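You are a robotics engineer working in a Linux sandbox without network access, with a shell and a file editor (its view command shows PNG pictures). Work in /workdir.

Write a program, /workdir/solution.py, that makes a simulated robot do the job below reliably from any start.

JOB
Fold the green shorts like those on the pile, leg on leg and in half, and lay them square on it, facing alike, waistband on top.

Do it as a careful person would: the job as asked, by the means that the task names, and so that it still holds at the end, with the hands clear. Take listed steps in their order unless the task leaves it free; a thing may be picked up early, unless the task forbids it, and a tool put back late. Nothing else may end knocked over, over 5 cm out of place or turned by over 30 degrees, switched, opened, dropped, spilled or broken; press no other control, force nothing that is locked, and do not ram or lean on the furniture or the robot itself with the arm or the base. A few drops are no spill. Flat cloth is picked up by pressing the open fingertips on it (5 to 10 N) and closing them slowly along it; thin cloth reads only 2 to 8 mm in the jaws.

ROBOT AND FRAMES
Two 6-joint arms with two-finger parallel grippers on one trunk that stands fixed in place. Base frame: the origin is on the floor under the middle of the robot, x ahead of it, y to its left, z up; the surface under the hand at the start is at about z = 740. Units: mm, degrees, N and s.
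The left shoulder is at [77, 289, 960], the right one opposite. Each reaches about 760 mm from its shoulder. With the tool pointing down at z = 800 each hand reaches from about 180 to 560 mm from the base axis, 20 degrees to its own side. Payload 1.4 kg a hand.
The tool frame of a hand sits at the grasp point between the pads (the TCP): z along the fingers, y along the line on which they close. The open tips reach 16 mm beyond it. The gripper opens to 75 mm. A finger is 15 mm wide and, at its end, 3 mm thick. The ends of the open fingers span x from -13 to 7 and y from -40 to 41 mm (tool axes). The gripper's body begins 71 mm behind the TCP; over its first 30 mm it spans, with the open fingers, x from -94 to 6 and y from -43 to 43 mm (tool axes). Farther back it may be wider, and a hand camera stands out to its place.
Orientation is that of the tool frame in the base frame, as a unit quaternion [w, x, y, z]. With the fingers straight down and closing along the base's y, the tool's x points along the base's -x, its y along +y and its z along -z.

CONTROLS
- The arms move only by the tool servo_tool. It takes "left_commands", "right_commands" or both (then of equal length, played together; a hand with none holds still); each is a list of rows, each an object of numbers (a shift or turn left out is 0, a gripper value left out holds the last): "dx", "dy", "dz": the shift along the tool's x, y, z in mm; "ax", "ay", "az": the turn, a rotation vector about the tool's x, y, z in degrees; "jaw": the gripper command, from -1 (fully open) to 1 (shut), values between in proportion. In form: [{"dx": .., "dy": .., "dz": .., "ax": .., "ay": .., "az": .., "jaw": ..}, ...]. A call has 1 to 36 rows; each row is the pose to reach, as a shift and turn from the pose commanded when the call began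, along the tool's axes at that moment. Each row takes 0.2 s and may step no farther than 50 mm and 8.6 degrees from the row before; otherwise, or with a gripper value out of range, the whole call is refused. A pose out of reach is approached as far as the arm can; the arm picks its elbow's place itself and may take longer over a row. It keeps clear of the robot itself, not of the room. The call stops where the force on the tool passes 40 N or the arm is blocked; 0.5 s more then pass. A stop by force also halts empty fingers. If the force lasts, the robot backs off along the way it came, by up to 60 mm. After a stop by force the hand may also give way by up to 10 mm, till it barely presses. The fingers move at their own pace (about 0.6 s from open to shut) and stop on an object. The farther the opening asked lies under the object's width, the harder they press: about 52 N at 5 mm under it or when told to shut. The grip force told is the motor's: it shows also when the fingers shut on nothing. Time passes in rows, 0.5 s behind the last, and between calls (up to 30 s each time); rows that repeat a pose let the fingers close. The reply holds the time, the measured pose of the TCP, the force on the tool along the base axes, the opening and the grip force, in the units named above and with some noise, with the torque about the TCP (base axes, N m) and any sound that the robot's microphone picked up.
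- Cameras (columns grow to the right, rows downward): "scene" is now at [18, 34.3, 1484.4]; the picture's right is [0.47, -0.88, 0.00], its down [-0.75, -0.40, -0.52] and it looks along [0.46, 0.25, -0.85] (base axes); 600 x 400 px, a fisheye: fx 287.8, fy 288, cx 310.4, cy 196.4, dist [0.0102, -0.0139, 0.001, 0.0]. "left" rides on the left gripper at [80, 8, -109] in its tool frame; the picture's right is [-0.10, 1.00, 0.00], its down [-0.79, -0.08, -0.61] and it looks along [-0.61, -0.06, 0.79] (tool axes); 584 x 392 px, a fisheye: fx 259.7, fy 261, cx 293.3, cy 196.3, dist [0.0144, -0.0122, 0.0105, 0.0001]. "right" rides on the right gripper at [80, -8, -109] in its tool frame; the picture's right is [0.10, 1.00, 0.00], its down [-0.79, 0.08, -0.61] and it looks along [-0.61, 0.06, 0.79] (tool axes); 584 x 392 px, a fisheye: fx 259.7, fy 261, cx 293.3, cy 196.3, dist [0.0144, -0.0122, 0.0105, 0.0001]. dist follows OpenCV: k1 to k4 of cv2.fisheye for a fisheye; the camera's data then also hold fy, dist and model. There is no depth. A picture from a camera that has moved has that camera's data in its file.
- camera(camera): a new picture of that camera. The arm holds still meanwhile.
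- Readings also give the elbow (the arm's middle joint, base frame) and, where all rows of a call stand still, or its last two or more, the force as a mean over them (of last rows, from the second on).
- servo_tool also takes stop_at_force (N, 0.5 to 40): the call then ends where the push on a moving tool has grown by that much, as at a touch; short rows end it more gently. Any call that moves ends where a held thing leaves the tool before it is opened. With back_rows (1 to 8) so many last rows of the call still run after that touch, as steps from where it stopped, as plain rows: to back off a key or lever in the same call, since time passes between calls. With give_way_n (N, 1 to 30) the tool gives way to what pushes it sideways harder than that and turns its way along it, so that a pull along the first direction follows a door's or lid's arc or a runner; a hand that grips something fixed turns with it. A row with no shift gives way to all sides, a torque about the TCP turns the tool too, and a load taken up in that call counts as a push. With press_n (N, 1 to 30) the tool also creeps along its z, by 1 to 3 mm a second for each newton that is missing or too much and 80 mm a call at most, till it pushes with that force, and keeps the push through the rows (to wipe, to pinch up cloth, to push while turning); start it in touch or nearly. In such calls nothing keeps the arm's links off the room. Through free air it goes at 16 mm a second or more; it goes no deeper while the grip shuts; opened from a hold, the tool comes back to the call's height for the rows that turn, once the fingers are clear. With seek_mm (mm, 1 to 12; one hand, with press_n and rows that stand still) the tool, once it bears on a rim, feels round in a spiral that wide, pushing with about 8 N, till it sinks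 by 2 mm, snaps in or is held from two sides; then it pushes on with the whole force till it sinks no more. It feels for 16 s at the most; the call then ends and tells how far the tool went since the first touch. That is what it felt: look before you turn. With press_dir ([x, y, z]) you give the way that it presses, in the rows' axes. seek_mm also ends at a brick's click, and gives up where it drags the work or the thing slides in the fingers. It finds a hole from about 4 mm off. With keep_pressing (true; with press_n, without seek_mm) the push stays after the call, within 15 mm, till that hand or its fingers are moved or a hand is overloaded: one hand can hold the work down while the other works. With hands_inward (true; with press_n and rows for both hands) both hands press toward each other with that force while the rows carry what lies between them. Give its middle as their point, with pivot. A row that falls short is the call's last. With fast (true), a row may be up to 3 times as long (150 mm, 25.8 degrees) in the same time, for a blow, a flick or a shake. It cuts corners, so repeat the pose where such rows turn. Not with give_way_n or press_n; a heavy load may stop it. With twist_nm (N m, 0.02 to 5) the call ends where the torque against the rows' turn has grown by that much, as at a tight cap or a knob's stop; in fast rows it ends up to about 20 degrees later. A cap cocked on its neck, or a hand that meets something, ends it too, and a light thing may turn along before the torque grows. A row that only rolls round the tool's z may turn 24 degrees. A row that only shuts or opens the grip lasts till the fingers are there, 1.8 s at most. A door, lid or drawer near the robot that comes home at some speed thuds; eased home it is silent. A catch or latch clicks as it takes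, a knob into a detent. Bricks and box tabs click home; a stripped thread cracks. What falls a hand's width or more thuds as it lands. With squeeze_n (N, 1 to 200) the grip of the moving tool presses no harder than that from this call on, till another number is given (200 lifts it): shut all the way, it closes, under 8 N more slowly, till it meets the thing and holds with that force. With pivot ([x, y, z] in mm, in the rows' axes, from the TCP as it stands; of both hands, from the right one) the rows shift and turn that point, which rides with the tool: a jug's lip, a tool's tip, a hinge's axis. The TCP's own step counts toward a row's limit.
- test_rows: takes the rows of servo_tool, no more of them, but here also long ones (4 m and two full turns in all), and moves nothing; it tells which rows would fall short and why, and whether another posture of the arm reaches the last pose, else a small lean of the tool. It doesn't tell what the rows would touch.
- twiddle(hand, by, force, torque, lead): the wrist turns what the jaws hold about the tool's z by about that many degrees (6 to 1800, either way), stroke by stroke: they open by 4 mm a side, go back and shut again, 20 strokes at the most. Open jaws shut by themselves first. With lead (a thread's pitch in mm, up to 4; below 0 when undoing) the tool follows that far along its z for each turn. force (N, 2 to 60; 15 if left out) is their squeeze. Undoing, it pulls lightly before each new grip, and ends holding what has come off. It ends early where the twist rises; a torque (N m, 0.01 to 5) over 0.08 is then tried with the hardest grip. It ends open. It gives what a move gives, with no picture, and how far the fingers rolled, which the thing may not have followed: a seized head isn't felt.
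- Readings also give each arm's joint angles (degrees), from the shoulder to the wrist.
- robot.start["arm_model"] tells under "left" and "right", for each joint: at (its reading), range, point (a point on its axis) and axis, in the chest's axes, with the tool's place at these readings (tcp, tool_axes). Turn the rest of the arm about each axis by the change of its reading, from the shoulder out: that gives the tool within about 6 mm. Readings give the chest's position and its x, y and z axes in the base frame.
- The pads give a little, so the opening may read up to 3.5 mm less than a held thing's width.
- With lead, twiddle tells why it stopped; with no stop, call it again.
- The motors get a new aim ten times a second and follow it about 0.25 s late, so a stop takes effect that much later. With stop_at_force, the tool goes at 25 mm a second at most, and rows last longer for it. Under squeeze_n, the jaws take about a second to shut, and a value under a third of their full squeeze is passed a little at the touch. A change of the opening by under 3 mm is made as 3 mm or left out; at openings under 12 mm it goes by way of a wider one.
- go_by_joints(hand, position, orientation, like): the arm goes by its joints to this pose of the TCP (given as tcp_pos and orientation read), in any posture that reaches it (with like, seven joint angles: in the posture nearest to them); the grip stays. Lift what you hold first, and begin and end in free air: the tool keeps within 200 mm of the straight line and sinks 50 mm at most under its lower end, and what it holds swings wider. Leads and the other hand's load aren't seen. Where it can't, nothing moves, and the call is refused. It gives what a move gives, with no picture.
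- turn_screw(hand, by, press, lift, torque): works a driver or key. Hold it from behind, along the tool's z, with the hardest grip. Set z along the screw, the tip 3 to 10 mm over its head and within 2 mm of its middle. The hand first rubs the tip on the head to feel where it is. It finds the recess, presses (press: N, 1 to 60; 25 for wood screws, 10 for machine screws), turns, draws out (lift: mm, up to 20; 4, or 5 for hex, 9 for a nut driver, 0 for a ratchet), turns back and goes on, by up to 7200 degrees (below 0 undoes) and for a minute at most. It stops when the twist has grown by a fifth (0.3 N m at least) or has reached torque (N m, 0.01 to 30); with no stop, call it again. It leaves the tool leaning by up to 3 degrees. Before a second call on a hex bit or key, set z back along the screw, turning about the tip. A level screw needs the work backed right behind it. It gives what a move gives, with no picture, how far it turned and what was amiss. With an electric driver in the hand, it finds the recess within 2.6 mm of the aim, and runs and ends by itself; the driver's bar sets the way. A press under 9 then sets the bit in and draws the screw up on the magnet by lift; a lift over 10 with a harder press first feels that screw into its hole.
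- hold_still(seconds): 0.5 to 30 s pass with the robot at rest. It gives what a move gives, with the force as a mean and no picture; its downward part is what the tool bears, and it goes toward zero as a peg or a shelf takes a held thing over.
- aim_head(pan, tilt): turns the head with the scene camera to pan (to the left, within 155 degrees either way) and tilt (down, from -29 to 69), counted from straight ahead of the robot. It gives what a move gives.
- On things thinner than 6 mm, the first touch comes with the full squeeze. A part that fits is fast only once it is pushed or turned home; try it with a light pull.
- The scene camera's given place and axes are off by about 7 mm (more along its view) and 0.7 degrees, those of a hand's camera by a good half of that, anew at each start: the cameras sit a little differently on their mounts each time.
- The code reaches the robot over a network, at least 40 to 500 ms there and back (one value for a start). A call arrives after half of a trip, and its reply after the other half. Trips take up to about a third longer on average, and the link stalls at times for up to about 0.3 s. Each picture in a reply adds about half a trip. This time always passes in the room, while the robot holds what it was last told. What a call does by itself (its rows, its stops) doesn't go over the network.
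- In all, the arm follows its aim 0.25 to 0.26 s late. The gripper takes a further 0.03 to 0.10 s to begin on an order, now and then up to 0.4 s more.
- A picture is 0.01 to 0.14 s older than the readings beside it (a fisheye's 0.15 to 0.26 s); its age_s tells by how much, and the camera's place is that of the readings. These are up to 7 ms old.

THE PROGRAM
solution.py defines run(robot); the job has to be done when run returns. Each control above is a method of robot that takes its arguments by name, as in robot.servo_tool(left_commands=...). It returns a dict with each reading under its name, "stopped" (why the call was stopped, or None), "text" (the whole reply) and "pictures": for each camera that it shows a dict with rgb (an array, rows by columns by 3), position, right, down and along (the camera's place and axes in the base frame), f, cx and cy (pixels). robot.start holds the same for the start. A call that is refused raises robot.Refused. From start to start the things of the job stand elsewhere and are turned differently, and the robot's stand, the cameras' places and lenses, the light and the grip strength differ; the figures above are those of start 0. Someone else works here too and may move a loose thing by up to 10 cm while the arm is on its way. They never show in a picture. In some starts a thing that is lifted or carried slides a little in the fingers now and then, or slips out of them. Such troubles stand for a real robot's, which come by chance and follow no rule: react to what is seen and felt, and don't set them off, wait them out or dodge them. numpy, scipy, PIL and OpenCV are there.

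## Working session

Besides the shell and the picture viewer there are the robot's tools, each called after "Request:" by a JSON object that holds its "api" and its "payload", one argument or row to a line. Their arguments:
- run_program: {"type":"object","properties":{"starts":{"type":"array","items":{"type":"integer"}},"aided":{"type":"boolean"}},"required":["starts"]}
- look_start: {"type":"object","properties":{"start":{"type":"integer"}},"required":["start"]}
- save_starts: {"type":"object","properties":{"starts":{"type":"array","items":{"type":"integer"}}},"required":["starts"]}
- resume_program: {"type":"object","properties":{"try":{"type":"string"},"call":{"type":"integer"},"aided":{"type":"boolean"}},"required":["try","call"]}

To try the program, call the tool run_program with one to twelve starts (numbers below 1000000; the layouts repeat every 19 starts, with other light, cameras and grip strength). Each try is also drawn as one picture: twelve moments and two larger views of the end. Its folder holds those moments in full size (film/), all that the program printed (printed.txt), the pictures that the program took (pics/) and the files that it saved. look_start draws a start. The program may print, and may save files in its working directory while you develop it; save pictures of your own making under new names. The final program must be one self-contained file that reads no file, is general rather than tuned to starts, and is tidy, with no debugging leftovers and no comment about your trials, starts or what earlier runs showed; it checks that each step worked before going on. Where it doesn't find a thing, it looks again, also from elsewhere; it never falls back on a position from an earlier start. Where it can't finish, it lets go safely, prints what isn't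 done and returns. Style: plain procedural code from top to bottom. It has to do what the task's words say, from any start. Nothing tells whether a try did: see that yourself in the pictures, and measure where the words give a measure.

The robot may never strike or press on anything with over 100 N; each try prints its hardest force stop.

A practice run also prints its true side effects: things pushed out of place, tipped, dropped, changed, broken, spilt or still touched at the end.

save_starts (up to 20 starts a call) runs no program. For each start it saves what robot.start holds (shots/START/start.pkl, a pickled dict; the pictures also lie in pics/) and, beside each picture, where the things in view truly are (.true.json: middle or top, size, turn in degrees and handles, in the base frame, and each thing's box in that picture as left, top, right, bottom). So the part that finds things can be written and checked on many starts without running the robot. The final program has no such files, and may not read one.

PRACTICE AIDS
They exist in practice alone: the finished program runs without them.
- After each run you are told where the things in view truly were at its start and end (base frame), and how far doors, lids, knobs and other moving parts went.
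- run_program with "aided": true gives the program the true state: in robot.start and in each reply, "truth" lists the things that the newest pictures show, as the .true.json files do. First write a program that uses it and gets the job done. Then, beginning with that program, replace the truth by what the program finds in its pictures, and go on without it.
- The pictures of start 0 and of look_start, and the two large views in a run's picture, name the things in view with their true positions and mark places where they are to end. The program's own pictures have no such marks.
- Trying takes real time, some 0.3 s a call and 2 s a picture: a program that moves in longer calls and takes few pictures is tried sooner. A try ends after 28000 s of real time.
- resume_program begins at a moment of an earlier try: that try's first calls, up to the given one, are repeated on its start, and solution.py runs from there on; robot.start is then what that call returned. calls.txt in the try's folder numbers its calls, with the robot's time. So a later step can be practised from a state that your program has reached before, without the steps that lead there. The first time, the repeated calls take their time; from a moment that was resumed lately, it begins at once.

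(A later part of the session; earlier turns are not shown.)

```bash
cd /workdir && cat src/a_head.py src/c_move.py
```

```text
"""Folds the green shorts leg on leg and in half, and lays them square on the pile.

Lengths are in mm and angles in degrees, in the base frame. A garment's own frame has
"along" toward its waistband and "across" to the left of that.
"""
import cv2
import numpy as np
from scipy.ndimage import gaussian_filter1d, map_coordinates
from scipy.optimize import least_squares
from scipy.spatial import cKDTree
from scipy.spatial.transform import Rotation

HANDS = ("left", "right")
UP = np.array([0., 0., 1.])
DOWN = np.diag([-1., 1., -1.])
TABLE = 740.
PIECE = 16.                                     # thickness of a folded garment
TIP = 16.                                       # from the grasp point to the fingertips
PLATE = {"front": 154., "back": -70., "side": 401., "top": 900.}   # the robot's own base plate
FOOT = {"left": np.array([60., 300., 960.]), "right": np.array([60., -300., 960.])}
JOINT_RANGE = np.array([[-140, 165], [-80, 112], [36, 168], [-82, 82], [20, 160], [-112, 112]], float)
JOINT_STIFFNESS = np.array([80, 80, 80, 10, 10, 10]) * 1000.       # N mm per radian
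HEM_GRIP, WAIST_GRIP = 52., 55.                 # how far inside the hem and the waist the centre line is pinched
TOP_LEG_LEAD = 4.                               # the upper leg lands farther out; the pinch is set toward it by this much
HEM_X = 255.                                    # the nearest place for the hand that holds the hems
LEFT_REACH = 618.                               # how far from its foot the left hand can press
TOW_DIAGONAL, TOW_ARM = -128., 200.             # a towed bundle trails its corner at this angle and distance
DRAPE_TURN = 2.                                 # across the pile's edge it seems turned by this much
LEG_SPRING = 0.17                               # slant of the fold that lets the drawn-in legs hang as they were cut

state = {}


class Failed(Exception):
    """A step that could not be done."""


def unit(heading):
    return np.array([np.cos(np.radians(heading)), np.sin(np.radians(heading)), 0.])


def heading_of(v):
    return np.degrees(np.arctan2(v[1], v[0]))


def place(frame, along, across, z=TABLE):
    """The point with these coordinates in a frame (origin, heading), at height z."""
    origin, heading = frame
    return np.append((origin + along * unit(heading) + across * unit(heading + 90))[:2], z)


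def own(frame, points):
    """The coordinates (along, across) of points in a frame (origin, heading)."""
    origin, heading = frame
    return (points - origin) @ unit(heading), (points - origin) @ unit(heading + 90)


# ---------------------------------------------------------------- arms

def tool(yaw, lean=0., side=0.):
    """Fingers down and closing across the heading yaw, tipped toward it by lean and to its left by side."""
    angles = np.stack(np.broadcast_arrays(yaw, -np.asarray(lean), side), -1)
    return Rotation.from_euler("ZYX", angles, degrees=True).as_matrix() @ DOWN


def arm(hand, tips, turns):
    """For each pose of the fingertips: joint angles (nan out of reach), points on the joints' axes, and the axes."""
    x, z = turns[..., 0], turns[..., 2]
    wrist = tips - (166.3 + TIP) * z - 44 * x
    azimuth = np.arctan2(*(wrist - FOOT[hand]).T[1::-1])
    out = np.stack([np.cos(azimuth), np.sin(azimuth), 0 * azimuth], 1)
    hinge = np.cross(UP, out)
    pitch = np.arctan2((z * out).sum(1), -z[:, 2])
    link = np.sin(pitch)[:, None] * out - np.cos(pitch)[:, None] * UP
    shoulder, knuckle = FOOT[hand] + 20 * out, wrist - 74 * link
    far, high = ((knuckle - shoulder) * out).sum(1), (knuckle - shoulder)[:, 2]
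    span, upper, fore = np.hypot(far, high), 264., 252.24
    with np.errstate(invalid="ignore"):
        q2 = np.pi / 2 - np.arctan2(high, far) - np.arccos((upper ** 2 + span ** 2 - fore ** 2) / (2 * upper * span))
        q3 = np.radians(193.76) - np.arccos((upper ** 2 + fore ** 2 - span ** 2) / (2 * upper * fore))
    elbow = shoulder + upper * (np.sin(q2)[:, None] * out + np.cos(q2)[:, None] * UP)
    swivel = np.cross(hinge, link)
    angles = [azimuth * (-1 if hand == "left" else 1), q2, q3, np.pi - pitch - q2 - q3,
              np.pi / 2 + np.arcsin(np.clip((z * hinge).sum(1), -1, 1)),
              -np.arctan2((x * np.cross(z, swivel)).sum(1), (x * swivel).sum(1))]
    return (np.degrees(np.stack(angles, 1)), np.stack([FOOT[hand] + 0 * out, shoulder, elbow, knuckle, wrist, wrist], 1),
            np.stack([UP + 0 * out, hinge, hinge, hinge, swivel, z], 1))


def reach(hand, tip, yaw, lean=0., side=0., free=(25, 60, 30)):
    """The pose (fingertips, orientation) in reach and clear of the plate and table that is nearest to the one asked."""
    grid = np.stack(np.meshgrid(*[np.linspace(-f, f, 2 * int(f / 2.5) + 1) for f in free]), -1).reshape(-1, 3)
    turns = tool(*(grid + [yaw, lean, side]).T)
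    tip = np.asarray(tip, float)
    angles = arm(hand, tip, turns)[0]
    fault = np.nan_to_num(np.maximum(JOINT_RANGE[:, 0] - angles, angles - JOINT_RANGE[:, 1]), nan=300).clip(0).sum(1)
    for part, room in (((80, 0, -125), 50), ((-44, 0, -116), 70), ((-44, 0, -186), 60)):
        x, y, z = (tip + turns @ np.array(part, float)).T
        outside = np.stack([x - PLATE["front"] + 4, abs(y) - PLATE["side"] - 14, abs(z - PLATE["top"] + 38) - 33], 1)
        fault += (room - np.linalg.norm(outside.clip(0), axis=1)).clip(0) + (TABLE + 38 - z).clip(0)
    return tip, turns[np.argmin(10 * fault + ((grid / np.maximum(free, 1)) ** 2).sum(1))]


def raised(pose, height):
    return pose[0] + height * UP, pose[1]


def pushing(hand, pose, force):
    """The command with which the soft arm pushes down with this force when it rests at the pose."""
    tip, turn = pose
    _, (points,), (axes,) = arm(hand, tip, turn[None])
    give = np.nan_to_num((axes * np.cross(tip - points, -force * UP)).sum(1)) / JOINT_STIFFNESS
    return tip + give @ np.nan_to_num(np.cross(axes, tip - points)), Rotation.from_rotvec(give @ axes).as_matrix() @ turn


def read(hand):
    """The measured pose of a hand's fingertips."""
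    w, x, y, z = state["reading"][hand + "_orientation"]
    turn = Rotation.from_quat([x, y, z, w]).as_matrix()
    return np.array(state["reading"][hand + "_tcp_pos"]) + TIP * turn[:, 2], turn


def holds(hand):
    return 1.5 < state["reading"][hand + "_width"] < 25


def move(ways, step=30., jaw=None, **options):
    """Takes the hands together through their lists of poses. Returns whether they got through."""
    ways = {hand: [state["aim"][hand], *way] for hand, way in ways.items()}
    poses = {hand: [] for hand in ways}
    for legs in zip(*[zip(way, way[1:]) for way in ways.values()]):
        turns = [Rotation.from_matrix(a[1].T @ b[1]).as_rotvec() for a, b in legs]
        count = int(max(1, *[np.ceil(np.linalg.norm(b[0] - a[0]) / step) for a, b in legs],
                        *[np.ceil(np.degrees(np.linalg.norm(turn)) / 8) for turn in turns]))
        for hand, (a, b), turn in zip(ways, legs, turns):
            poses[hand] += [(a[0] + f * (b[0] - a[0]), a[1] @ Rotation.from_rotvec(f * turn).as_matrix())
                            for f in np.arange(1, count + 1) / count]
    while any(poses.values()):
        commands = {}
        for hand in ways:
            tip0, turn0 = state["aim"][hand]
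            rows = commands[hand + "_commands"] = []
            for tip, turn in poses[hand][:36]:
                shift = turn0.T @ (tip - TIP * turn[:, 2] - tip0 + TIP * turn0[:, 2])
                twist = Rotation.from_matrix(turn0.T @ turn).as_rotvec(degrees=True)
                rows.append(dict(zip(("dx", "dy", "dz", "ax", "ay", "az"), map(float, [*shift, *twist]))))
                if jaw is not None:
                    rows[-1]["jaw"] = float(1 - 2 * jaw / 75)
        reply = state["reading"] = state["robot"].servo_tool(**commands, **options)
        if reply["stopped"] or "out of reach" in reply["text"]:
            state["aim"].update({hand: read(hand) for hand in ways})
            return False
        for hand in ways:
            state["aim"][hand], poses[hand] = poses[hand][:36][-1], poses[hand][36:]
    return True


def set_jaws(hands, opening):
    move({hand: [state["aim"][hand]] for hand in hands}, jaw=opening, squeeze_n=45)


def swing(poses, jaw=None):
    """Takes empty hands to these poses, each on an arc round its arm's foot."""
    ways = {}
    for hand, pose in poses.items():
        ends = []
        for tip, turn in (state["aim"][hand], pose):
            azimuth = heading_of(tip - FOOT[hand])
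            ends.append((np.array([azimuth, np.linalg.norm((tip - FOOT[hand])[:2]), tip[2]]), tool(azimuth).T @ turn))
        (start, first), (end, last) = ends
        twist = Rotation.from_matrix(first.T @ last).as_rotvec()
        count = int(abs(end[0] - start[0]) / 12) + 1
        ways[hand] = [(place((FOOT[hand], azimuth), radius, 0, z), tool(azimuth) @ first @ Rotation.from_rotvec(f * twist).as_matrix())
                      for f in np.linspace(0, 1, count + 1)[1:] for azimuth, radius, z in [start + f * (end - start)]]
    count = max(map(len, ways.values()))
    if not move({hand: way + way[-1:] * (count - len(way)) for hand, way in ways.items()}, step=48, jaw=jaw):
        raise Failed("an arm was held up on its way")


def park(*hands):
    """Swings the hands, opened, out of the head camera's view."""
    swing({hand: (np.array([90., s * 590, 1000.]), tool(s * 75.)) for hand, s in zip(HANDS, (1, -1)) if hand in hands}, jaw=75)


def look(camera):
    return remounted(state["robot"].camera(camera=camera)["pictures"][camera], state["mount"][camera])


def calibrate(hand):
    """Finds how the camera of an open hand sits, unless that is known."""
    if not state["mount"][hand].any():
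        error = hand_error(look(hand), read(hand))
        state["mount"][hand] = np.zeros(6) if error is None else error


def press(poses, opening, force=9):
    """Presses open fingertips on the cloth and rolls each hand till both tips bear. Returns the levelled poses."""
    poses = dict(poses)
    move({hand: [(tip + 30 * UP + 12 * unit(heading_of(tip - FOOT[hand]) + 90), turn), (tip + 25 * UP, turn)]
          for hand, (tip, turn) in poses.items()}, step=45, jaw=opening)
    stride, last = dict.fromkeys(poses, 3.), dict.fromkeys(poses, 0.)
    for _ in range(5):
        move({hand: [pushing(hand, pose, force)] for hand, pose in poses.items()}, step=15)
        level = True
        for hand, (tip, turn) in poses.items():
            moment = read(hand)[1][:, 0] @ state["reading"][hand + "_moment"]
            share = np.clip(moment / (max(state["reading"][hand + "_force"][2], 4) * opening / 2000), -1, 1)
            if abs(share) > 0.5 and stride[hand] > 1:
                stride[hand] /= 2 if share * last[hand] < 0 else 1
                poses[hand] = tip, turn @ Rotation.from_euler("x", share * stride[hand], degrees=True).as_matrix()
                level, last[hand] = False, share
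        if level:
            break
    return poses


def lift_off(poses):
    move({hand: [pose, raised(pose, 35)] for hand, pose in poses.items()}, step=45)


def shut(poses):
    """Shuts pressed fingertips and takes the pressure off the table."""
    set_jaws(poses, 0)
    move({hand: [pose] for hand, pose in poses.items()}, jaw=0, squeeze_n=200)


def pinch(poses, opening, miss_of, within):
    """Pinches up the cloth at the poses; miss_of(hand) tells by how much pressed fingertips miss their spot."""
    for attempt in range(4):
        poses = press(poses, opening)
        misses = {hand: miss_of(hand) for hand in poses}
        if attempt == 3 or max(map(np.linalg.norm, misses.values())) < within:
            break
        lift_off(poses)
        poses = {hand: (tip + misses[hand], turn) for hand, (tip, turn) in poses.items()}
    shut(poses)
    return all(map(holds, poses))


def let_go(sweeps):
    """Opens the hands, which lie on a fold, and draws each out of it along its sweep and up."""
    set_jaws(sweeps, 36)
    aims = {hand: state["aim"][hand] for hand in sweeps}
    move({hand: [(tip + sweeps[hand], turn), (tip + sweeps[hand] + 90 * UP, turn)] for hand, (tip, turn) in aims.items()})


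def pat(hand, spots, yaw):
    """Presses the folds flat at these spots with the fingertips a little apart; leaves out those beyond reach."""
    poses = [reach(hand, spot, yaw, free=(40, 50, 0)) for spot in spots if np.linalg.norm((spot - FOOT[hand])[:2]) < LEFT_REACH]
    swing({hand: raised(poses[0], 70)}, jaw=16)
    move({hand: [way for pose in poses for way in (raised(pose, 45), raised(pose, 15), *[pushing(hand, pose, 13)] * 3, raised(pose, 45))]})
```

```bash
cd /workdir && cat src/d_steps.py
```

```text
# ---------------------------------------------------------------- the job

def find(measure, name):
    """Measures something in the head camera's picture; where that fails, looks again with the head turned."""
    found = measure(look("scene"))
    if found is None:
        for pan, tilt in ((-20, 60), (20, 60), (0, 66)):
            state["reading"] = state["robot"].aim_head(pan=pan, tilt=tilt)
            found = measure(look("scene"))
            if found is not None:
                break
        state["reading"] = state["robot"].aim_head(pan=0, tilt=58)
    if found is None:
        raise Failed(f"{name} could not be made out")
    return found


def pile_in(pic):
    points = pile_outline(pic)
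    if len(points) < 100:
        return None
    frame, length, width = box_of(points, 0, 45)
    if not (200 < length < 350 and 230 < width < 400):
        return None
    return {"frame": frame, "length": length, "width": width, "outline": np.stack(own(frame, points), 1)}


def followed(pile, pic):
    """Sets the pile's frame anew where the part of it that is in view shows that it has been moved."""
    points = pile_outline(pic)[::3]
    along, across = own(pile["frame"], points)
    if ((abs(along) > pile["length"] / 2 + 12) | (abs(across) > pile["width"] / 2 + 15)).sum() > 6:
        edge, (origin, heading) = cKDTree(pile["outline"]), pile["frame"]

        def misfit(v):
            return np.minimum(edge.query(np.stack(own((origin + [v[0], v[1], 0], heading + v[2]), points), 1))[0], 15)

        shifts = np.arange(-110., 111, 10)
        best = min(([x, y, turn] for x in shifts for y in shifts for turn in range(-20, 21, 5)), key=lambda v: misfit(v).sum())
        best = least_squares(misfit, best, loss="cauchy", f_scale=3, x_scale=[3, 3, 1]).x
        if misfit(best).mean() < 0.8 * misfit(np.zeros(3)).mean():
            pile["frame"] = origin + [best[0], best[1], 0], heading + best[2]
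    return pile


def leg_on_leg_in(pic):
    points = on_plane(pic, green_rim(pic), TABLE + 13)
    if len(points) < 100:
        return None
    frame = corner_of(points[points[:, 0] > points[:, 0].max() - 300], 8, 25)
    along, across = own(frame, points)
    return {"frame": frame, "outline": points, "length": -np.percentile(along, 5), "width": -np.percentile(across[along < -380], 1)}


def get_ready():
    state["reading"] = state["robot"].aim_head(pan=0, tilt=58)
    park(*HANDS)
    state["mount"]["scene"] = head_error(look("scene"))


def bring_within_reach():
    """Draws the open shorts sideways by a hip till the left arm will reach their waist. Returns them as they lie then."""
    for _ in range(4):
        shorts = find(open_shorts, "the open shorts")
        heading = shorts["frame"][1]
        waist = place((shorts["waist"], heading), min(HEM_X - shorts["hem"][0], 0), 0)
        y = waist[1]
        if np.linalg.norm((waist - FOOT["left"])[:2]) < LEFT_REACH + 10 and max(y, shorts["hem"][1]) < 190:
            return shorts
        side = 1 if y < 85 else -1
        tip = place(shorts["frame"], -0.52 * shorts["length"], side * 0.36 * shorts["width"], TABLE + 2)
        shift = np.clip(side * (85 - y), 45, 170) * unit(heading + side * 90)
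        hand = "left" if side > 0 else "right"
        start, end = (reach(hand, point, 0, free=(40, 45, 0)) for point in (tip, tip + shift))
        swing({hand: raised(start, 60)}, jaw=0)
        move({hand: [raised(start, 20), pushing(hand, start, 5), pushing(hand, end, 5)]}, step=20)
        lift_off({hand: (read(hand)[0], end[1])})
        park(hand)
    raise Failed("the shorts could not be brought within reach")


def take_hems(shorts):
    """Draws the legs together with the right hand's fingertips and pinches up both at their inner edges."""
    heading = shorts["frame"][1]
    pose = reach("right", shorts["hem"] + 2 * UP, heading, free=(12, 50, 0))
    swing({"right": raised(pose, 70)})
    calibrate("right")
    slit = slit_near(look("right"), (shorts["hem"] + 6 * UP, heading))
    if slit is None or np.hypot(*slit[:2]) > 32 or abs(slit[2] - shorts["gap"]) > 15:
        return False
    for _ in range(9):
        pose = press({"right": pose}, 75)["right"]
        slit = slit_near(look("right"), (read("right")[0], heading))
        if slit is None:
            break
        along, across, gap = slit
        if gap < 8 and abs(across) < 3 and abs(along) < 12:
            shut({"right": pose})
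            if state["reading"]["right_width"] > 3:
                return True
            set_jaws(["right"], 30)
        elif gap >= 8 and abs(across) + gap / 2 < 34 and abs(along) < 20:
            set_jaws(["right"], 75 - min(gap - 3, 56))
        lift_off({"right": pose})
        pose = place((pose[0], heading), along if abs(along) > 6 else 0, across, pose[0][2]), pose[1]
    lift_off({"right": pose})
    return False


def take_waist(spot, heading):
    """Pinches up the centre seam with the left hand, where it meets the waistband."""
    spot = spot - max(np.linalg.norm((spot - FOOT["left"])[:2]) - LEFT_REACH, 0) * unit(heading) + 2 * UP
    swing({"left": raised(reach("left", spot, heading, free=(12, 50, 0)), 60)})
    calibrate("left")
    below = place((read("left")[0], heading), 0, 0, TABLE + 6)
    seam = centre_seam(look("left"), (below, heading))
    if seam is not None:
        spot = place((spot, heading), 0, seam + own((spot, heading), below)[1] - TOP_LEG_LEAD, spot[2])
    pose = reach("left", spot, heading, free=(12, 50, 0))
    if not pinch({"left": pose}, 50, lambda hand: -own((spot, heading), read(hand)[0])[1] * unit(heading + 90), 4):
        raise Failed("the waist could not be pinched up")


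def check_grips(hands, what):
    if not all(map(holds, hands)):
        raise Failed(f"the shorts slipped from the fingers {what}")


def fold_leg_on_leg():
    """Lifts the shorts by their centre line, at the hem and the waist, and lays them down to the left."""
    for _ in range(3):
        shorts = bring_within_reach()
        if take_hems(shorts):
            break
        park("right")
    else:
        raise Failed("the hems could not be pinched up")
    heading = shorts["frame"][1]
    start = read("right")[0] * [1, 1, 0]
    hem = place((start, heading), min(HEM_X - start[0], 0), 0, 0)
    move({"right": [reach("right", point + (TABLE + 45) * UP, heading, -5, side) for point, side in ((start, 10), (hem, 38))]}, step=25)
    take_waist(shorts["waist"] + (read("right")[0] - start) @ unit(heading) * unit(heading), heading)
    lay_leg_on_leg()


def lay_leg_on_leg():
    waist, hem = (read(hand)[0] * [1, 1, 0] for hand in HANDS)
    span = np.linalg.norm(waist - hem)

    def carry(stations, step):
        """Each station: the waist's grip, the centre line's heading and slack, the hem's height, and how both hands tip sideways."""
        ways = {"left": [], "right": []}
        for tip, line, slack, height, left_side, right_side in stations:
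            ways["left"].append(reach("left", tip, min(line, 12), 30, left_side))
            ways["right"].append(reach("right", place((np.array(tip), line), slack - span, 0, height), min(line, 12), -8, right_side))
        move(ways, step)

    line, top = heading_of(waist - hem), np.array([622., 22., 0.])
    carry([(waist + 800 * UP - 6 * unit(line), line, 10, 830, 0, 38),
           (0.7 * waist + 0.3 * top + 900 * UP, 0.7 * line + 4, 10, 930, 0, 35),
           (top + 990 * UP, 13, 10, 1035, 0, 25)], 35)
    check_grips(HANDS, "as they were lifted")
    carry([((620, 27, 960), 14, 10, 1025, -30, 15), ((620, 55, 920), 14, 10, 1005, -35, 15), ((620, 148, 895), 15, 3, 975, -35, 15),
           ((622, 222, 835), 11.5, -8, 865, -35, 15), ((624, 305, 765), 10, -14, 765, -30, 15)], 25)
    set_jaws(HANDS, 36)
    waist, hem = (state["aim"][hand][0] + 33 * unit(100) for hand in HANDS)
    move({"left": [reach("left", waist, 9, 30, -25), reach("left", waist + 85 * UP, 9, 30, -10)],
          "right": [reach("right", hem, 9, -8, 15), reach("right", hem + 85 * UP + 10 * unit(-80), 9, -8, 20)]}, step=25)
    park(*HANDS)


def flatten_crease(folded):
    frame = folded["frame"]
    pat("left", [place(frame, along, -10, TABLE + 2) for along in np.linspace(-20, -275, 6)], frame[1])
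    park("left")


def flatten_bundle(bundle):
    frame, length, height = bundle["frame"], bundle["length"], TABLE + 2 * PIECE + 5
    pat("right", [place(frame, along, -14, height) for along in np.linspace(-25, 22 - length, 5)], frame[1])
    pat("right", [place(frame, 14 - length, across, height) for across in np.linspace(-70, -235, 4)], frame[1] - 90)
    park("right")


def fold_in_half(folded, length, width):
    """Lifts the shorts along the fold line and lays them down toward the robot, waistband on top.

    The right hand keeps its hold on the fold.
    """
    frame, heading = folded["frame"], folded["frame"][1]
    along, across = own(frame, folded["outline"])
    edges = across[abs(along + length) < 25]
    slant = LEG_SPRING + np.clip((width - folded["width"]) / (2 * (folded["length"] - length)), -0.04, 0.06)
    spots = {hand: place(frame, -length + slant * (c + 130), c, TABLE + 4)
             for hand, c in zip(HANDS, (np.percentile(edges, 80) - 28, np.percentile(edges, 20) + 34))}
    poses, errors = {}, {}
    for hand, lean in (("left", 18), ("right", -18)):
        pose = reach(hand, spots[hand], heading - 90, lean, free=(12, 50, 0))
        swing({hand: raised(pose, 110)})
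        move({hand: [raised(pose, 80)]}, jaw=70)
        error = tip_error(look(hand), read(hand)[0], folded["outline"])
        errors[hand] = np.zeros(3) if error is None else error[:3]
        poses[hand] = pose[0] - errors[hand] * [1, 1, 0], pose[1]

    def miss(hand):
        off = spots[hand] - read(hand)[0] - errors[hand]
        return off @ unit(heading) * unit(heading) + 0.6 * off @ unit(heading + 90) * unit(heading + 90)

    if not pinch(poses, 70, miss, 4.5):
        raise Failed("the fold could not be pinched up")
    left, right = (read(hand)[0] * [1, 1, 0] for hand in HANDS)
    span = np.linalg.norm(left - right)

    def carry(stations, step):
        """Each station: the left grip, the garment's heading, the hands' tip sideways, their leans and their slack."""
        ways = {"left": [], "right": []}
        for tip, line, side, left_lean, right_lean, pull in stations:
            ways["left"].append(reach("left", tip, line - 90, left_lean, side))
            ways["right"].append(reach("right", np.array(tip) + (span + pull) * unit(line - 90), line - 90, right_lean, side))
        move(ways, step)

    line = heading_of(left - right) - 90
    carry([(left + 830 * UP, line, 0, 18, -15, 5), (left + [0, -8, 930], line + 1, 0, 16, -8, 10),
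           (left + [30, -28, 1040], line + 4, 15, 14, 0, 15), ((570, 150, 1045), 18, 35, 12, 6, 22)], 35)
    check_grips(HANDS, "as they were lifted")
    carry([((560, 147, 1005), 18, 35, 12, 6, 22), ((529, 105, 965), 18, 35, 12, 6, 22), ((464, 84, 920), 18, 35, 12, 6, 22),
           ((378, 72, 865), 18, 30, 12, 6, 22), ((313, 67, 815), 18, 20, 18, -3, 22), ((260, 60, 768), 18, 10, 18, -3, 22)], 25)
    let_go({"left": 22 * unit(198) + 8 * unit(108)})
    park("left")
    check_grips(["right"], "as they were laid down")


def bundle_in(pic, pile, guess):
    """The folded shorts: their frame at the corner between waistband and crease, their outline and their length."""
    points = draped_outline(pic, pile)
    if len(points) < 80:
        return None
    frame = corner_of(points, guess, 20)
    along, across = own(frame, points)
    fold = along[(across < -15) & (across > -130) & (along < -150)]
    return {"frame": frame, "outline": points, "length": -np.percentile(fold, 30)} if len(fold) > 8 else None


def tow_path(tip, heading, steering, distance):
    """Where the grip and the heading go when the bundle trails a grip that is pulled off its diagonal by these angles."""
    path, stride = [], distance / len(steering) / 3
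    for angle in steering:
        for _ in range(3):
            tip = tip + stride * unit(heading + TOW_DIAGONAL + angle)
            heading = heading + np.degrees(stride * np.sin(np.radians(angle)) / TOW_ARM)
        path.append((tip, heading))
    return path


def tow_plan(tip, heading, goal, goal_heading):
    """The path that brings the grip to its goal with the bundle turned right, steering least at the end."""
    count = int(np.clip(np.linalg.norm(goal - tip) / 30, 1, 14))
    farthest = max(570, np.linalg.norm((goal - FOOT["right"])[:2]))

    def misfit(v):
        path = tow_path(tip, heading, v[:-1], v[-1])
        beyond = [max(0, np.linalg.norm((p - FOOT["right"])[:2]) - farthest) for p, _ in path]
        middle = place(path[-1], 110, 120) - place((goal, goal_heading), 110, 120)
        weights = 0.03 + 0.6 * np.exp(-v[-1] * np.linspace(1, 0, count) / 100) * min(1, v[-1] / 400)
        return [*middle[:2], 3 * (path[-1][1] - goal_heading), *v[:-1] * weights, *np.diff(v[:-1]) * 0.04, *beyond, 0.01 * v[-1]]

    v = least_squares(misfit, [*np.zeros(count), np.linalg.norm(goal - tip) + 1], x_scale=[10] * count + [50],
                      bounds=([-60] * count + [0], [60] * count + [2000])).x
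    return tow_path(tip, heading, v[:-1], v[-1]), v[-1]


def lay_on_pile(pile):
    """Draws the folded shorts by their corner onto the pile, steering by the head camera."""
    heading, left_to_go, length, lag = 18., 1000., None, np.zeros(3)
    for _ in range(16):
        bundle = find(lambda pic: bundle_in(pic, followed(pile, pic), heading), "the folded shorts")
        length = length or bundle["length"]
        tip, frame = read("right")[0] * [1, 1, 0], bundle["frame"]
        if 50 < left_to_go < 280:
            frame = frame[0], frame[1] - DRAPE_TURN
        corner = place(pile["frame"], length / 2 + 7, pile["width"] / 2 - 4, 0), pile["frame"][1]
        path, distance = tow_plan(tip, frame[1], place(corner, *own(frame, tip), 0), corner[1])
        if distance < 6:
            break
        way = []
        for i, (point, heading) in enumerate(path[:int(np.ceil(len(path) / 4))]):
            left_to_go = distance * (1 - (i + 1) / len(path))
            height = TABLE + 2 * PIECE + 25 + 35 * np.clip((left_to_go - 30) / 110, 0, 1)
            way.append(reach("right", point + height * UP + lag, heading - 90, 0, 25))
        move({"right": way})
        check_grips(["right"], "on their way to the pile")
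        lag = np.clip(state["aim"]["right"][0] - read("right")[0], -20, 20)
    move({"right": [reach("right", state["aim"]["right"][0], heading - 90, 0, 12)]})
    let_go({"right": 22 * unit(heading + 180)})
    park("right")
    flatten_bundle(find(lambda pic: bundle_in(pic, followed(pile, pic), heading), "the folded shorts"))


def run(robot):
    state.update(robot=robot, reading=robot.start, mount={camera: np.zeros(6) for camera in (*HANDS, "scene")})
    state["aim"] = {hand: read(hand) for hand in HANDS}
    try:
        get_ready()
        fold_leg_on_leg()
        flatten_crease(find(leg_on_leg_in, "the shorts, folded leg on leg"))
        folded = find(leg_on_leg_in, "the shorts, folded leg on leg")
        pile = find(pile_in, "the pile")
        fold_in_half(folded, pile["length"] - 18, pile["width"])
        lay_on_pile(pile)
        look("scene")
    except (Failed, robot.Refused) as trouble:
        print("Not done:", trouble)
```

```bash
cd /workdir && cat src/b_see.py; cat dev/build.py; ls dev; ls
```

```text
# ---------------------------------------------------------------- pictures

def project(pic, points):
    d = np.asarray(points, float) - pic["position"]
    x, y = d @ pic["right"], d @ pic["down"]
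    r = np.hypot(x, y) + 1e-9
    t = np.arctan2(r, d @ pic["along"])
    t = t * np.polyval([*pic["dist"][::-1], 1], t ** 2)
    return np.stack([pic["cx"] + pic["f"] * t * x / r, pic["cy"] + pic["fy"] * t * y / r], -1)


def rays(pic, pixels):
    a, b = (pixels[..., 0] - pic["cx"]) / pic["f"], (pixels[..., 1] - pic["cy"]) / pic["fy"]
    t = bent = np.hypot(a, b) + 1e-9
    for _ in range(6):
        t = bent / np.polyval([*pic["dist"][::-1], 1], t ** 2)
    local = np.stack([a * np.sin(t) / bent, b * np.sin(t) / bent, np.cos(t)], -1)
    return local @ np.array([pic["right"], pic["down"], pic["along"]])


def on_plane(pic, pixels, z):
    d = rays(pic, pixels)
    return pic["position"] + d * ((z - pic["position"][2]) / np.minimum(d[..., 2], -1e-3))[..., None]


def remounted(pic, error):
    """The picture with its camera shifted by error[:3] and turned by error[3:], in the camera's axes."""
    axes = np.array([pic["right"], pic["down"], pic["along"]]).T
    right, down, along = (axes @ Rotation.from_rotvec(error[3:], degrees=True).as_matrix()).T
    return dict(pic, position=pic["position"] + axes @ error[:3], right=right, down=down, along=along)


def sample(image, pixels):
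    return map_coordinates(np.asarray(image, np.float32), [pixels[..., 1], pixels[..., 0]], order=1, mode="nearest")


def steepest(image, lines):
    """On each line of pixels: where the image rises most, and by how much."""
    rise = gaussian_filter1d(sample(image, lines), 3, axis=1, order=1, mode="nearest")
    return lines[np.arange(len(lines)), rise.argmax(1)], 10 * rise.max(1)


def tints(pic):
    """Greenness, warmth and lightness of each pixel, against the picture's own white."""
    rgb = cv2.GaussianBlur(pic["rgb"].astype(np.float32), (0, 0), 0.8) + 4
    pale = np.where(rgb.max(2) < 250, rgb.min(2), 0)
    r, g, b = np.log(rgb / np.median(rgb[pale >= np.percentile(pale, 92)], axis=0)).transpose(2, 0, 1)
    return (g - r) + 0.63 * (g - b), (g - b) - 0.63 * (g - r), np.exp((r + g + b) / 3)


def blobs(mask, share):
    """The connected parts of a mask that have at least this share of the largest one's area."""
    mask = cv2.morphologyEx(mask.astype(np.uint8), cv2.MORPH_OPEN, np.ones((3, 3), np.uint8))
    _, labels, stats, _ = cv2.connectedComponentsWithStats(mask)
    areas = np.append(0, stats[1:, cv2.CC_STAT_AREA])
    return (areas >= max(share * areas.max(), 60))[labels]


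def green_mask(pic):
    green, _, light = tints(pic)
    mask = (green > 0.16) & (light > 0.2)
    if mask.any():
        mask &= light > 0.5 * np.median(light[mask])
    return blobs(mask, 0.1)


def rim(mask, image, least):
    """The pixels, to a fraction, where the masked thing ends with a rise of the image."""
    contours = cv2.findContours(mask.astype(np.uint8), cv2.RETR_LIST, cv2.CHAIN_APPROX_NONE)[0]
    if not contours:
        return np.zeros((0, 2))
    at = np.vstack(contours)[:, 0]
    outward = -np.stack(np.gradient(cv2.GaussianBlur(mask.astype(np.float32), (0, 0), 1.5))[::-1], -1)[at[:, 1], at[:, 0]]
    outward /= np.linalg.norm(outward, axis=1, keepdims=True) + 1e-9
    pixels, rise = steepest(image, at[:, None] + outward[:, None] * np.arange(-2.5, 4, 0.25)[:, None])
    return pixels[rise > least * np.percentile(rise, 75)]


def green_rim(pic):
    rgb = pic["rgb"].astype(np.float32)
    return rim(green_mask(pic), rgb[..., 0] + rgb[..., 2], 0.25)


def head_error(pic):
    """How the head camera sits on its mount, from the edges of the robot's base plate."""
    front, back, side, top = PLATE.values()
    edges = [((front, y), (1, 0)) for y in np.linspace(-390, 390, 40)]
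    for s in (-1, 1):
        edges += [((back, s * y), (-1, 0)) for y in np.linspace(250, 390, 10)]
        edges += [((x, s * side), (0, s)) for x in (*np.linspace(-60, 10, 8), 122, 128, 134, 140)]
    points, normals = np.array([(*p, top) for p, _ in edges]), np.array([(*n, 0) for _, n in edges])
    error = np.zeros(6)
    for span in (24, 6):
        lines = project(remounted(pic, error), points[:, None] + normals[:, None] * np.arange(-span, span, 0.4)[:, None])
        pixels, _ = steepest(pic["rgb"].mean(2), lines)
        error = least_squares(lambda e: np.append(((on_plane(remounted(pic, e), pixels, top) - points) * normals).sum(1) / 1.5,
                                                  e / [4, 4, 8, 0.45, 0.45, 0.45]), error, loss="soft_l1").x
    return error


def outer_line(values):
    """Where the outermost dense row of these coordinates lies, and how many of them it holds."""
    grid = np.percentile(values, 98) + np.arange(-16, 3, 0.5)
    weight = np.exp(-0.5 * ((values - grid[:, None]) / 2.5) ** 2).sum(1)
    return grid[weight.argmax()], weight.max()


def corner_of(points, guess, span):
    """The frame at the square corner of an outline whose edges face about this heading and to the left of it."""
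    fits = [(outer_line(points @ unit(h)), outer_line(points @ unit(h + 90)), h) for h in guess + np.arange(-span, span, 0.5)]
    (far, _), (left, _), heading = max(fits, key=lambda f: f[0][1] + f[1][1])
    return far * unit(heading) + left * unit(heading + 90), heading


def pile_mask(pic):
    """The pile's top piece: warm-coloured, and lying on the table to the right."""
    green, warm, light = tints(pic)
    x, y, _ = on_plane(pic, np.stack(np.meshgrid(*map(np.arange, green.shape[::-1])), -1), TABLE + 2 * PIECE).transpose(2, 0, 1)
    near = (x > 130) & (x < 720) & (y < -150) & (y > -1000)
    ground = np.median(warm[near & (abs(green) < 0.1) & (warm < 0.2) & (light > 0.5)])
    mask = blobs((warm > ground + 0.13) & (abs(green) < 0.13) & (light > 0.35), 0)
    count, labels = cv2.connectedComponents(mask.astype(np.uint8))
    return blobs((np.bincount(labels[near], minlength=count) > 0.95 * np.bincount(labels.ravel()))[labels] & mask, 0.1)


def pile_outline(pic):
    rgb = pic["rgb"].astype(np.float32)
    return on_plane(pic, rim(pile_mask(pic), rgb[..., 2] - rgb[..., 0], 0.25), TABLE + PIECE + 2)


def draped_outline(pic, pile):
    """The outline of the folded shorts, which lie on the table, on the pile or across its edge."""
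    pixels = rim(green_mask(pic), -tints(pic)[0], 0.2)
    points = on_plane(pic, pixels, TABLE + 10)
    for share in np.linspace(0, 1, 17):
        higher = on_plane(pic, pixels, TABLE + 10 + 2 * PIECE * share)
        along, across = own(pile["frame"], higher)
        beside = np.hypot((abs(along) - pile["length"] / 2).clip(0), (abs(across) - pile["width"] / 2).clip(0))
        points[beside <= 60 * (1 - share)] = higher[beside <= 60 * (1 - share)]
    return points


def box_of(points, guess, span):
    """The frame at the middle of a folded garment's outline, with its length and width."""
    def straightness(heading):
        return sum(outer_line(points @ unit(heading + side))[1] for side in (0, 90, 180))
    heading = max(guess + np.arange(-span, span, 0.5), key=straightness)
    far, left, near = (outer_line(points @ unit(heading + side))[0] for side in (0, 90, 180))
    right = np.percentile(points @ unit(heading - 90), 99)
    return ((far - near) / 2 * unit(heading) + (left - right) / 2 * unit(heading + 90), heading), far + near, left + right


def leg_gap(points, frame, along):
    """The middle and width of the gap between the legs at this level; no width where none is seen."""
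    a, c = own(frame, points)
    c = np.sort(c[(abs(a - along) < 15) & (abs(c) < 70)])
    if len(c) < 6:
        return 0., 0.
    split = (c[1] + c[-2]) / 2
    left, right = np.median(c[c >= split]), np.median(c[c <= split])
    return (left + right) / 2, left - right


def open_shorts(pic):
    """Shorts that lie open: their frame at the middle of the waist, length, width, and the gap between the legs."""
    points = on_plane(pic, green_rim(pic), TABLE + 6)
    if len(points) < 150:
        return None
    heading = 0.
    for _ in range(2):
        left, right = (points[np.argmax(points @ unit(heading + side))] for side in (40, -40))
        heading = heading_of(left - right) - 90
    frame = (left + right) / 2, heading
    along, across = own(frame, points)
    length = -np.percentile(along[abs(across) < 130], 5)
    middle, gap = leg_gap(points, frame, HEM_GRIP - length)
    if not (350 < length < 650 and 280 < np.linalg.norm(left - right) < 520 and abs(heading) < 35):
        return None
    return {"frame": frame, "length": length, "width": np.ptp(across), "gap": gap,
            "hem": place(frame, HEM_GRIP - length, middle), "waist": place(frame, -WAIST_GRIP, 0)}


def slit_near(pic, frame):
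    """From a frame's origin to the point between the legs where the hems are pinched: along, across, and the gap there."""
    points = on_plane(pic, green_rim(pic), frame[0][2])
    along, across = own(frame, points)
    hems = along[(abs(abs(across) - 70) < 28) & (abs(along + HEM_GRIP) < 45)]
    if len(hems) < 10:
        return None
    return np.median(hems) + HEM_GRIP, *leg_gap(points, frame, -8)


def seam_offset(pic, frame, stretch, span):
    """How far to the left of a frame's origin a thin dark seam runs, over this stretch along it, or None."""
    along, across = np.meshgrid(np.arange(*stretch), np.arange(-span, span, 0.5), indexing="ij")
    grey = np.log(cv2.GaussianBlur(pic["rgb"].mean(2), (0, 0), 0.7) + 4)
    best = (0., None)
    for slant in np.arange(-0.3, 0.31, 0.02):
        points = frame[0] + along[..., None] * unit(frame[1]) + (across + slant * along)[..., None] * unit(frame[1] + 90)
        profile = sample(grey, project(pic, points)).mean(0)
        depth = np.minimum(profile[:-14], profile[14:]) - profile[7:-7]
        best = max(best, (depth.max(), across[0, 7 + depth.argmax()]), key=lambda b: b[0])
    return best[1] if best[0] > 0.02 else None


def centre_seam(pic, frame):
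    """How far to the left of a frame's origin the centre seam meets the waistband, or None."""
    band = seam_offset(pic, (frame[0], frame[1] - 90), (-60, 60), 60)
    return None if band is None else seam_offset(pic, (frame[0] + band * unit(frame[1]), frame[1]), (-24, -5), 35)


def hand_error(pic, pose):
    """How a hand's camera sits on its mount, from where it sees the tips of the open fingers."""
    tip, turn = pose
    light = tints(pic)[2]
    seen, expected = [], []
    for side in (-39.7, 39.7):
        x, y = np.meshgrid(np.arange(28, -25, -0.5), side + np.arange(-15, 15, 0.25), indexing="ij")
        pixels = project(pic, tip + np.stack([x, y, 0 * x], -1) @ turn.T)
        shade = sample(light, pixels)
        dark = shade < (np.percentile(shade, 3) + np.percentile(shade[:15], 20)) / 2
        row = min(np.argmax(dark.sum(1) >= 8) + 2, len(dark) - 1)
        if row < 5 or not 6 <= dark[row].sum() <= 40:
            return None
        seen.append(pixels[row][dark[row]].mean(0))
        expected.append(tip + turn @ [4.3, side, 0])
    fit = least_squares(lambda e: np.append((project(remounted(pic, e), expected) - seen) / 0.8, e / [3, 3, 5, 0.3, 0.3, 0.3]), np.zeros(6))
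    return fit.x if fit.cost < 12 else None


def tip_error(pic, tip, outline):
    """How far the fingertips truly lie from their reading: fits the hand's view of the cloth to the head's outline of it."""
    sights = rays(pic, green_rim(pic))
    sights = sights[sights[:, 2] < -0.4][::3]
    if len(sights) < 40:
        return None
    joined = np.linalg.norm(np.diff(outline, axis=0), axis=1) < 10
    edge = cKDTree(np.linspace(outline[:-1][joined], outline[1:][joined], 6, endpoint=False).reshape(-1, 3))

    def distances(error):
        turn = Rotation.from_rotvec(error[3:], degrees=True).as_matrix()
        eye, d = tip + error[:3] + turn @ (pic["position"] - tip), sights @ turn.T
        return edge.query(eye + d * ((outline[0, 2] - eye[2]) / d[:, 2])[:, None])[0] * sights[:, 2] ** 2

    error = np.zeros(6)
    for scale in (10, 4, 1.5):
        error = least_squares(lambda e: np.append(np.sqrt(np.log1p((distances(e) / scale) ** 2)) * 0.5, e / [10, 10, 5, 3, 3, 3]),
                              error, x_scale=[3, 3, 3, 1, 1, 1], max_nfev=25).x
    return error if np.median(distances(error)) < 2.5 else None
# build.py [final | RUN CALL EXP] : builds solution.py
import sys,glob,pickle,re
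src=''.join(open(f).read() for f in sorted(glob.glob('src/*.py')))
if sys.argv[1:2]!=['final']:
    stages=[n for n in ('get_ready','take_hems','fold_leg_on_leg','lay_leg_on_leg','flatten_crease','flatten_bundle','fold_in_half','lay_on_pile','check_result','nudge') if f'def {n}(' in src]
    traced=[n for n in ('head_error','hand_error','open_shorts','slit_near','centre_seam','leg_on_leg_in','pile_in','tip_error','bundle_in','tow_plan','pile_shift','misfit_on') if f'def {n}(' in src]
    src+=f'\nSTAGES={stages}\nTRACED={traced}\nRESUME=None\n'
    if len(sys.argv)==2:
        src+=open(f'dev/{sys.argv[1]}.py').read()
    if len(sys.argv)>3:
        m=pickle.load(open(f'runs/{sys.argv[1]}/marks.pkl','rb'))[int(sys.argv[2])]
        print('resume before',m[0])
        src+=f'RESUME=({sys.argv[2]},{m[1]!r})\n'+open(f'dev/{sys.argv[3]}.py').read()
    src+=open('dev/tail.py').read()
open('solution.py','w').write(src)
compile(src,'solution.py','exec')
a.png
b.png
build.py
c.png
cal.pkl
cal.py
col.py
e1.py
e10.py
e11.py
e12.py
e13.py
e14.py
e15.py
e16.py
e17.py
e18.py
e19.py
e2.py
e20.py
e21.py
e22.py
e23.py
e24.py
e3.py
e4.py
e5.py
e6.py
e7.py
e8.py
e9.py
f1.py
fa.py
fin.py
hv.py
hw.py
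hz.py
kin.py
last.py
ld.py
lib0.py
lib1.py
m_right.png
m_scene.png
mk.py
montage.py
ov.py
p1.py
p2.py
p3.py
p4.py
pair.py
plot.py
raw.py
sc.py
show.py
sk.py
stg.py
t.py
t2.py
tail.py
tf.py
top.py
tr.py
tw.py
tw2.py
v1.py
v2.py
x1.py
x2.py
x3.py
x4.py
x5.py
x6.py
x7.py
x8.py
dev
pics
runs
shots
solution.py
src
start0
```

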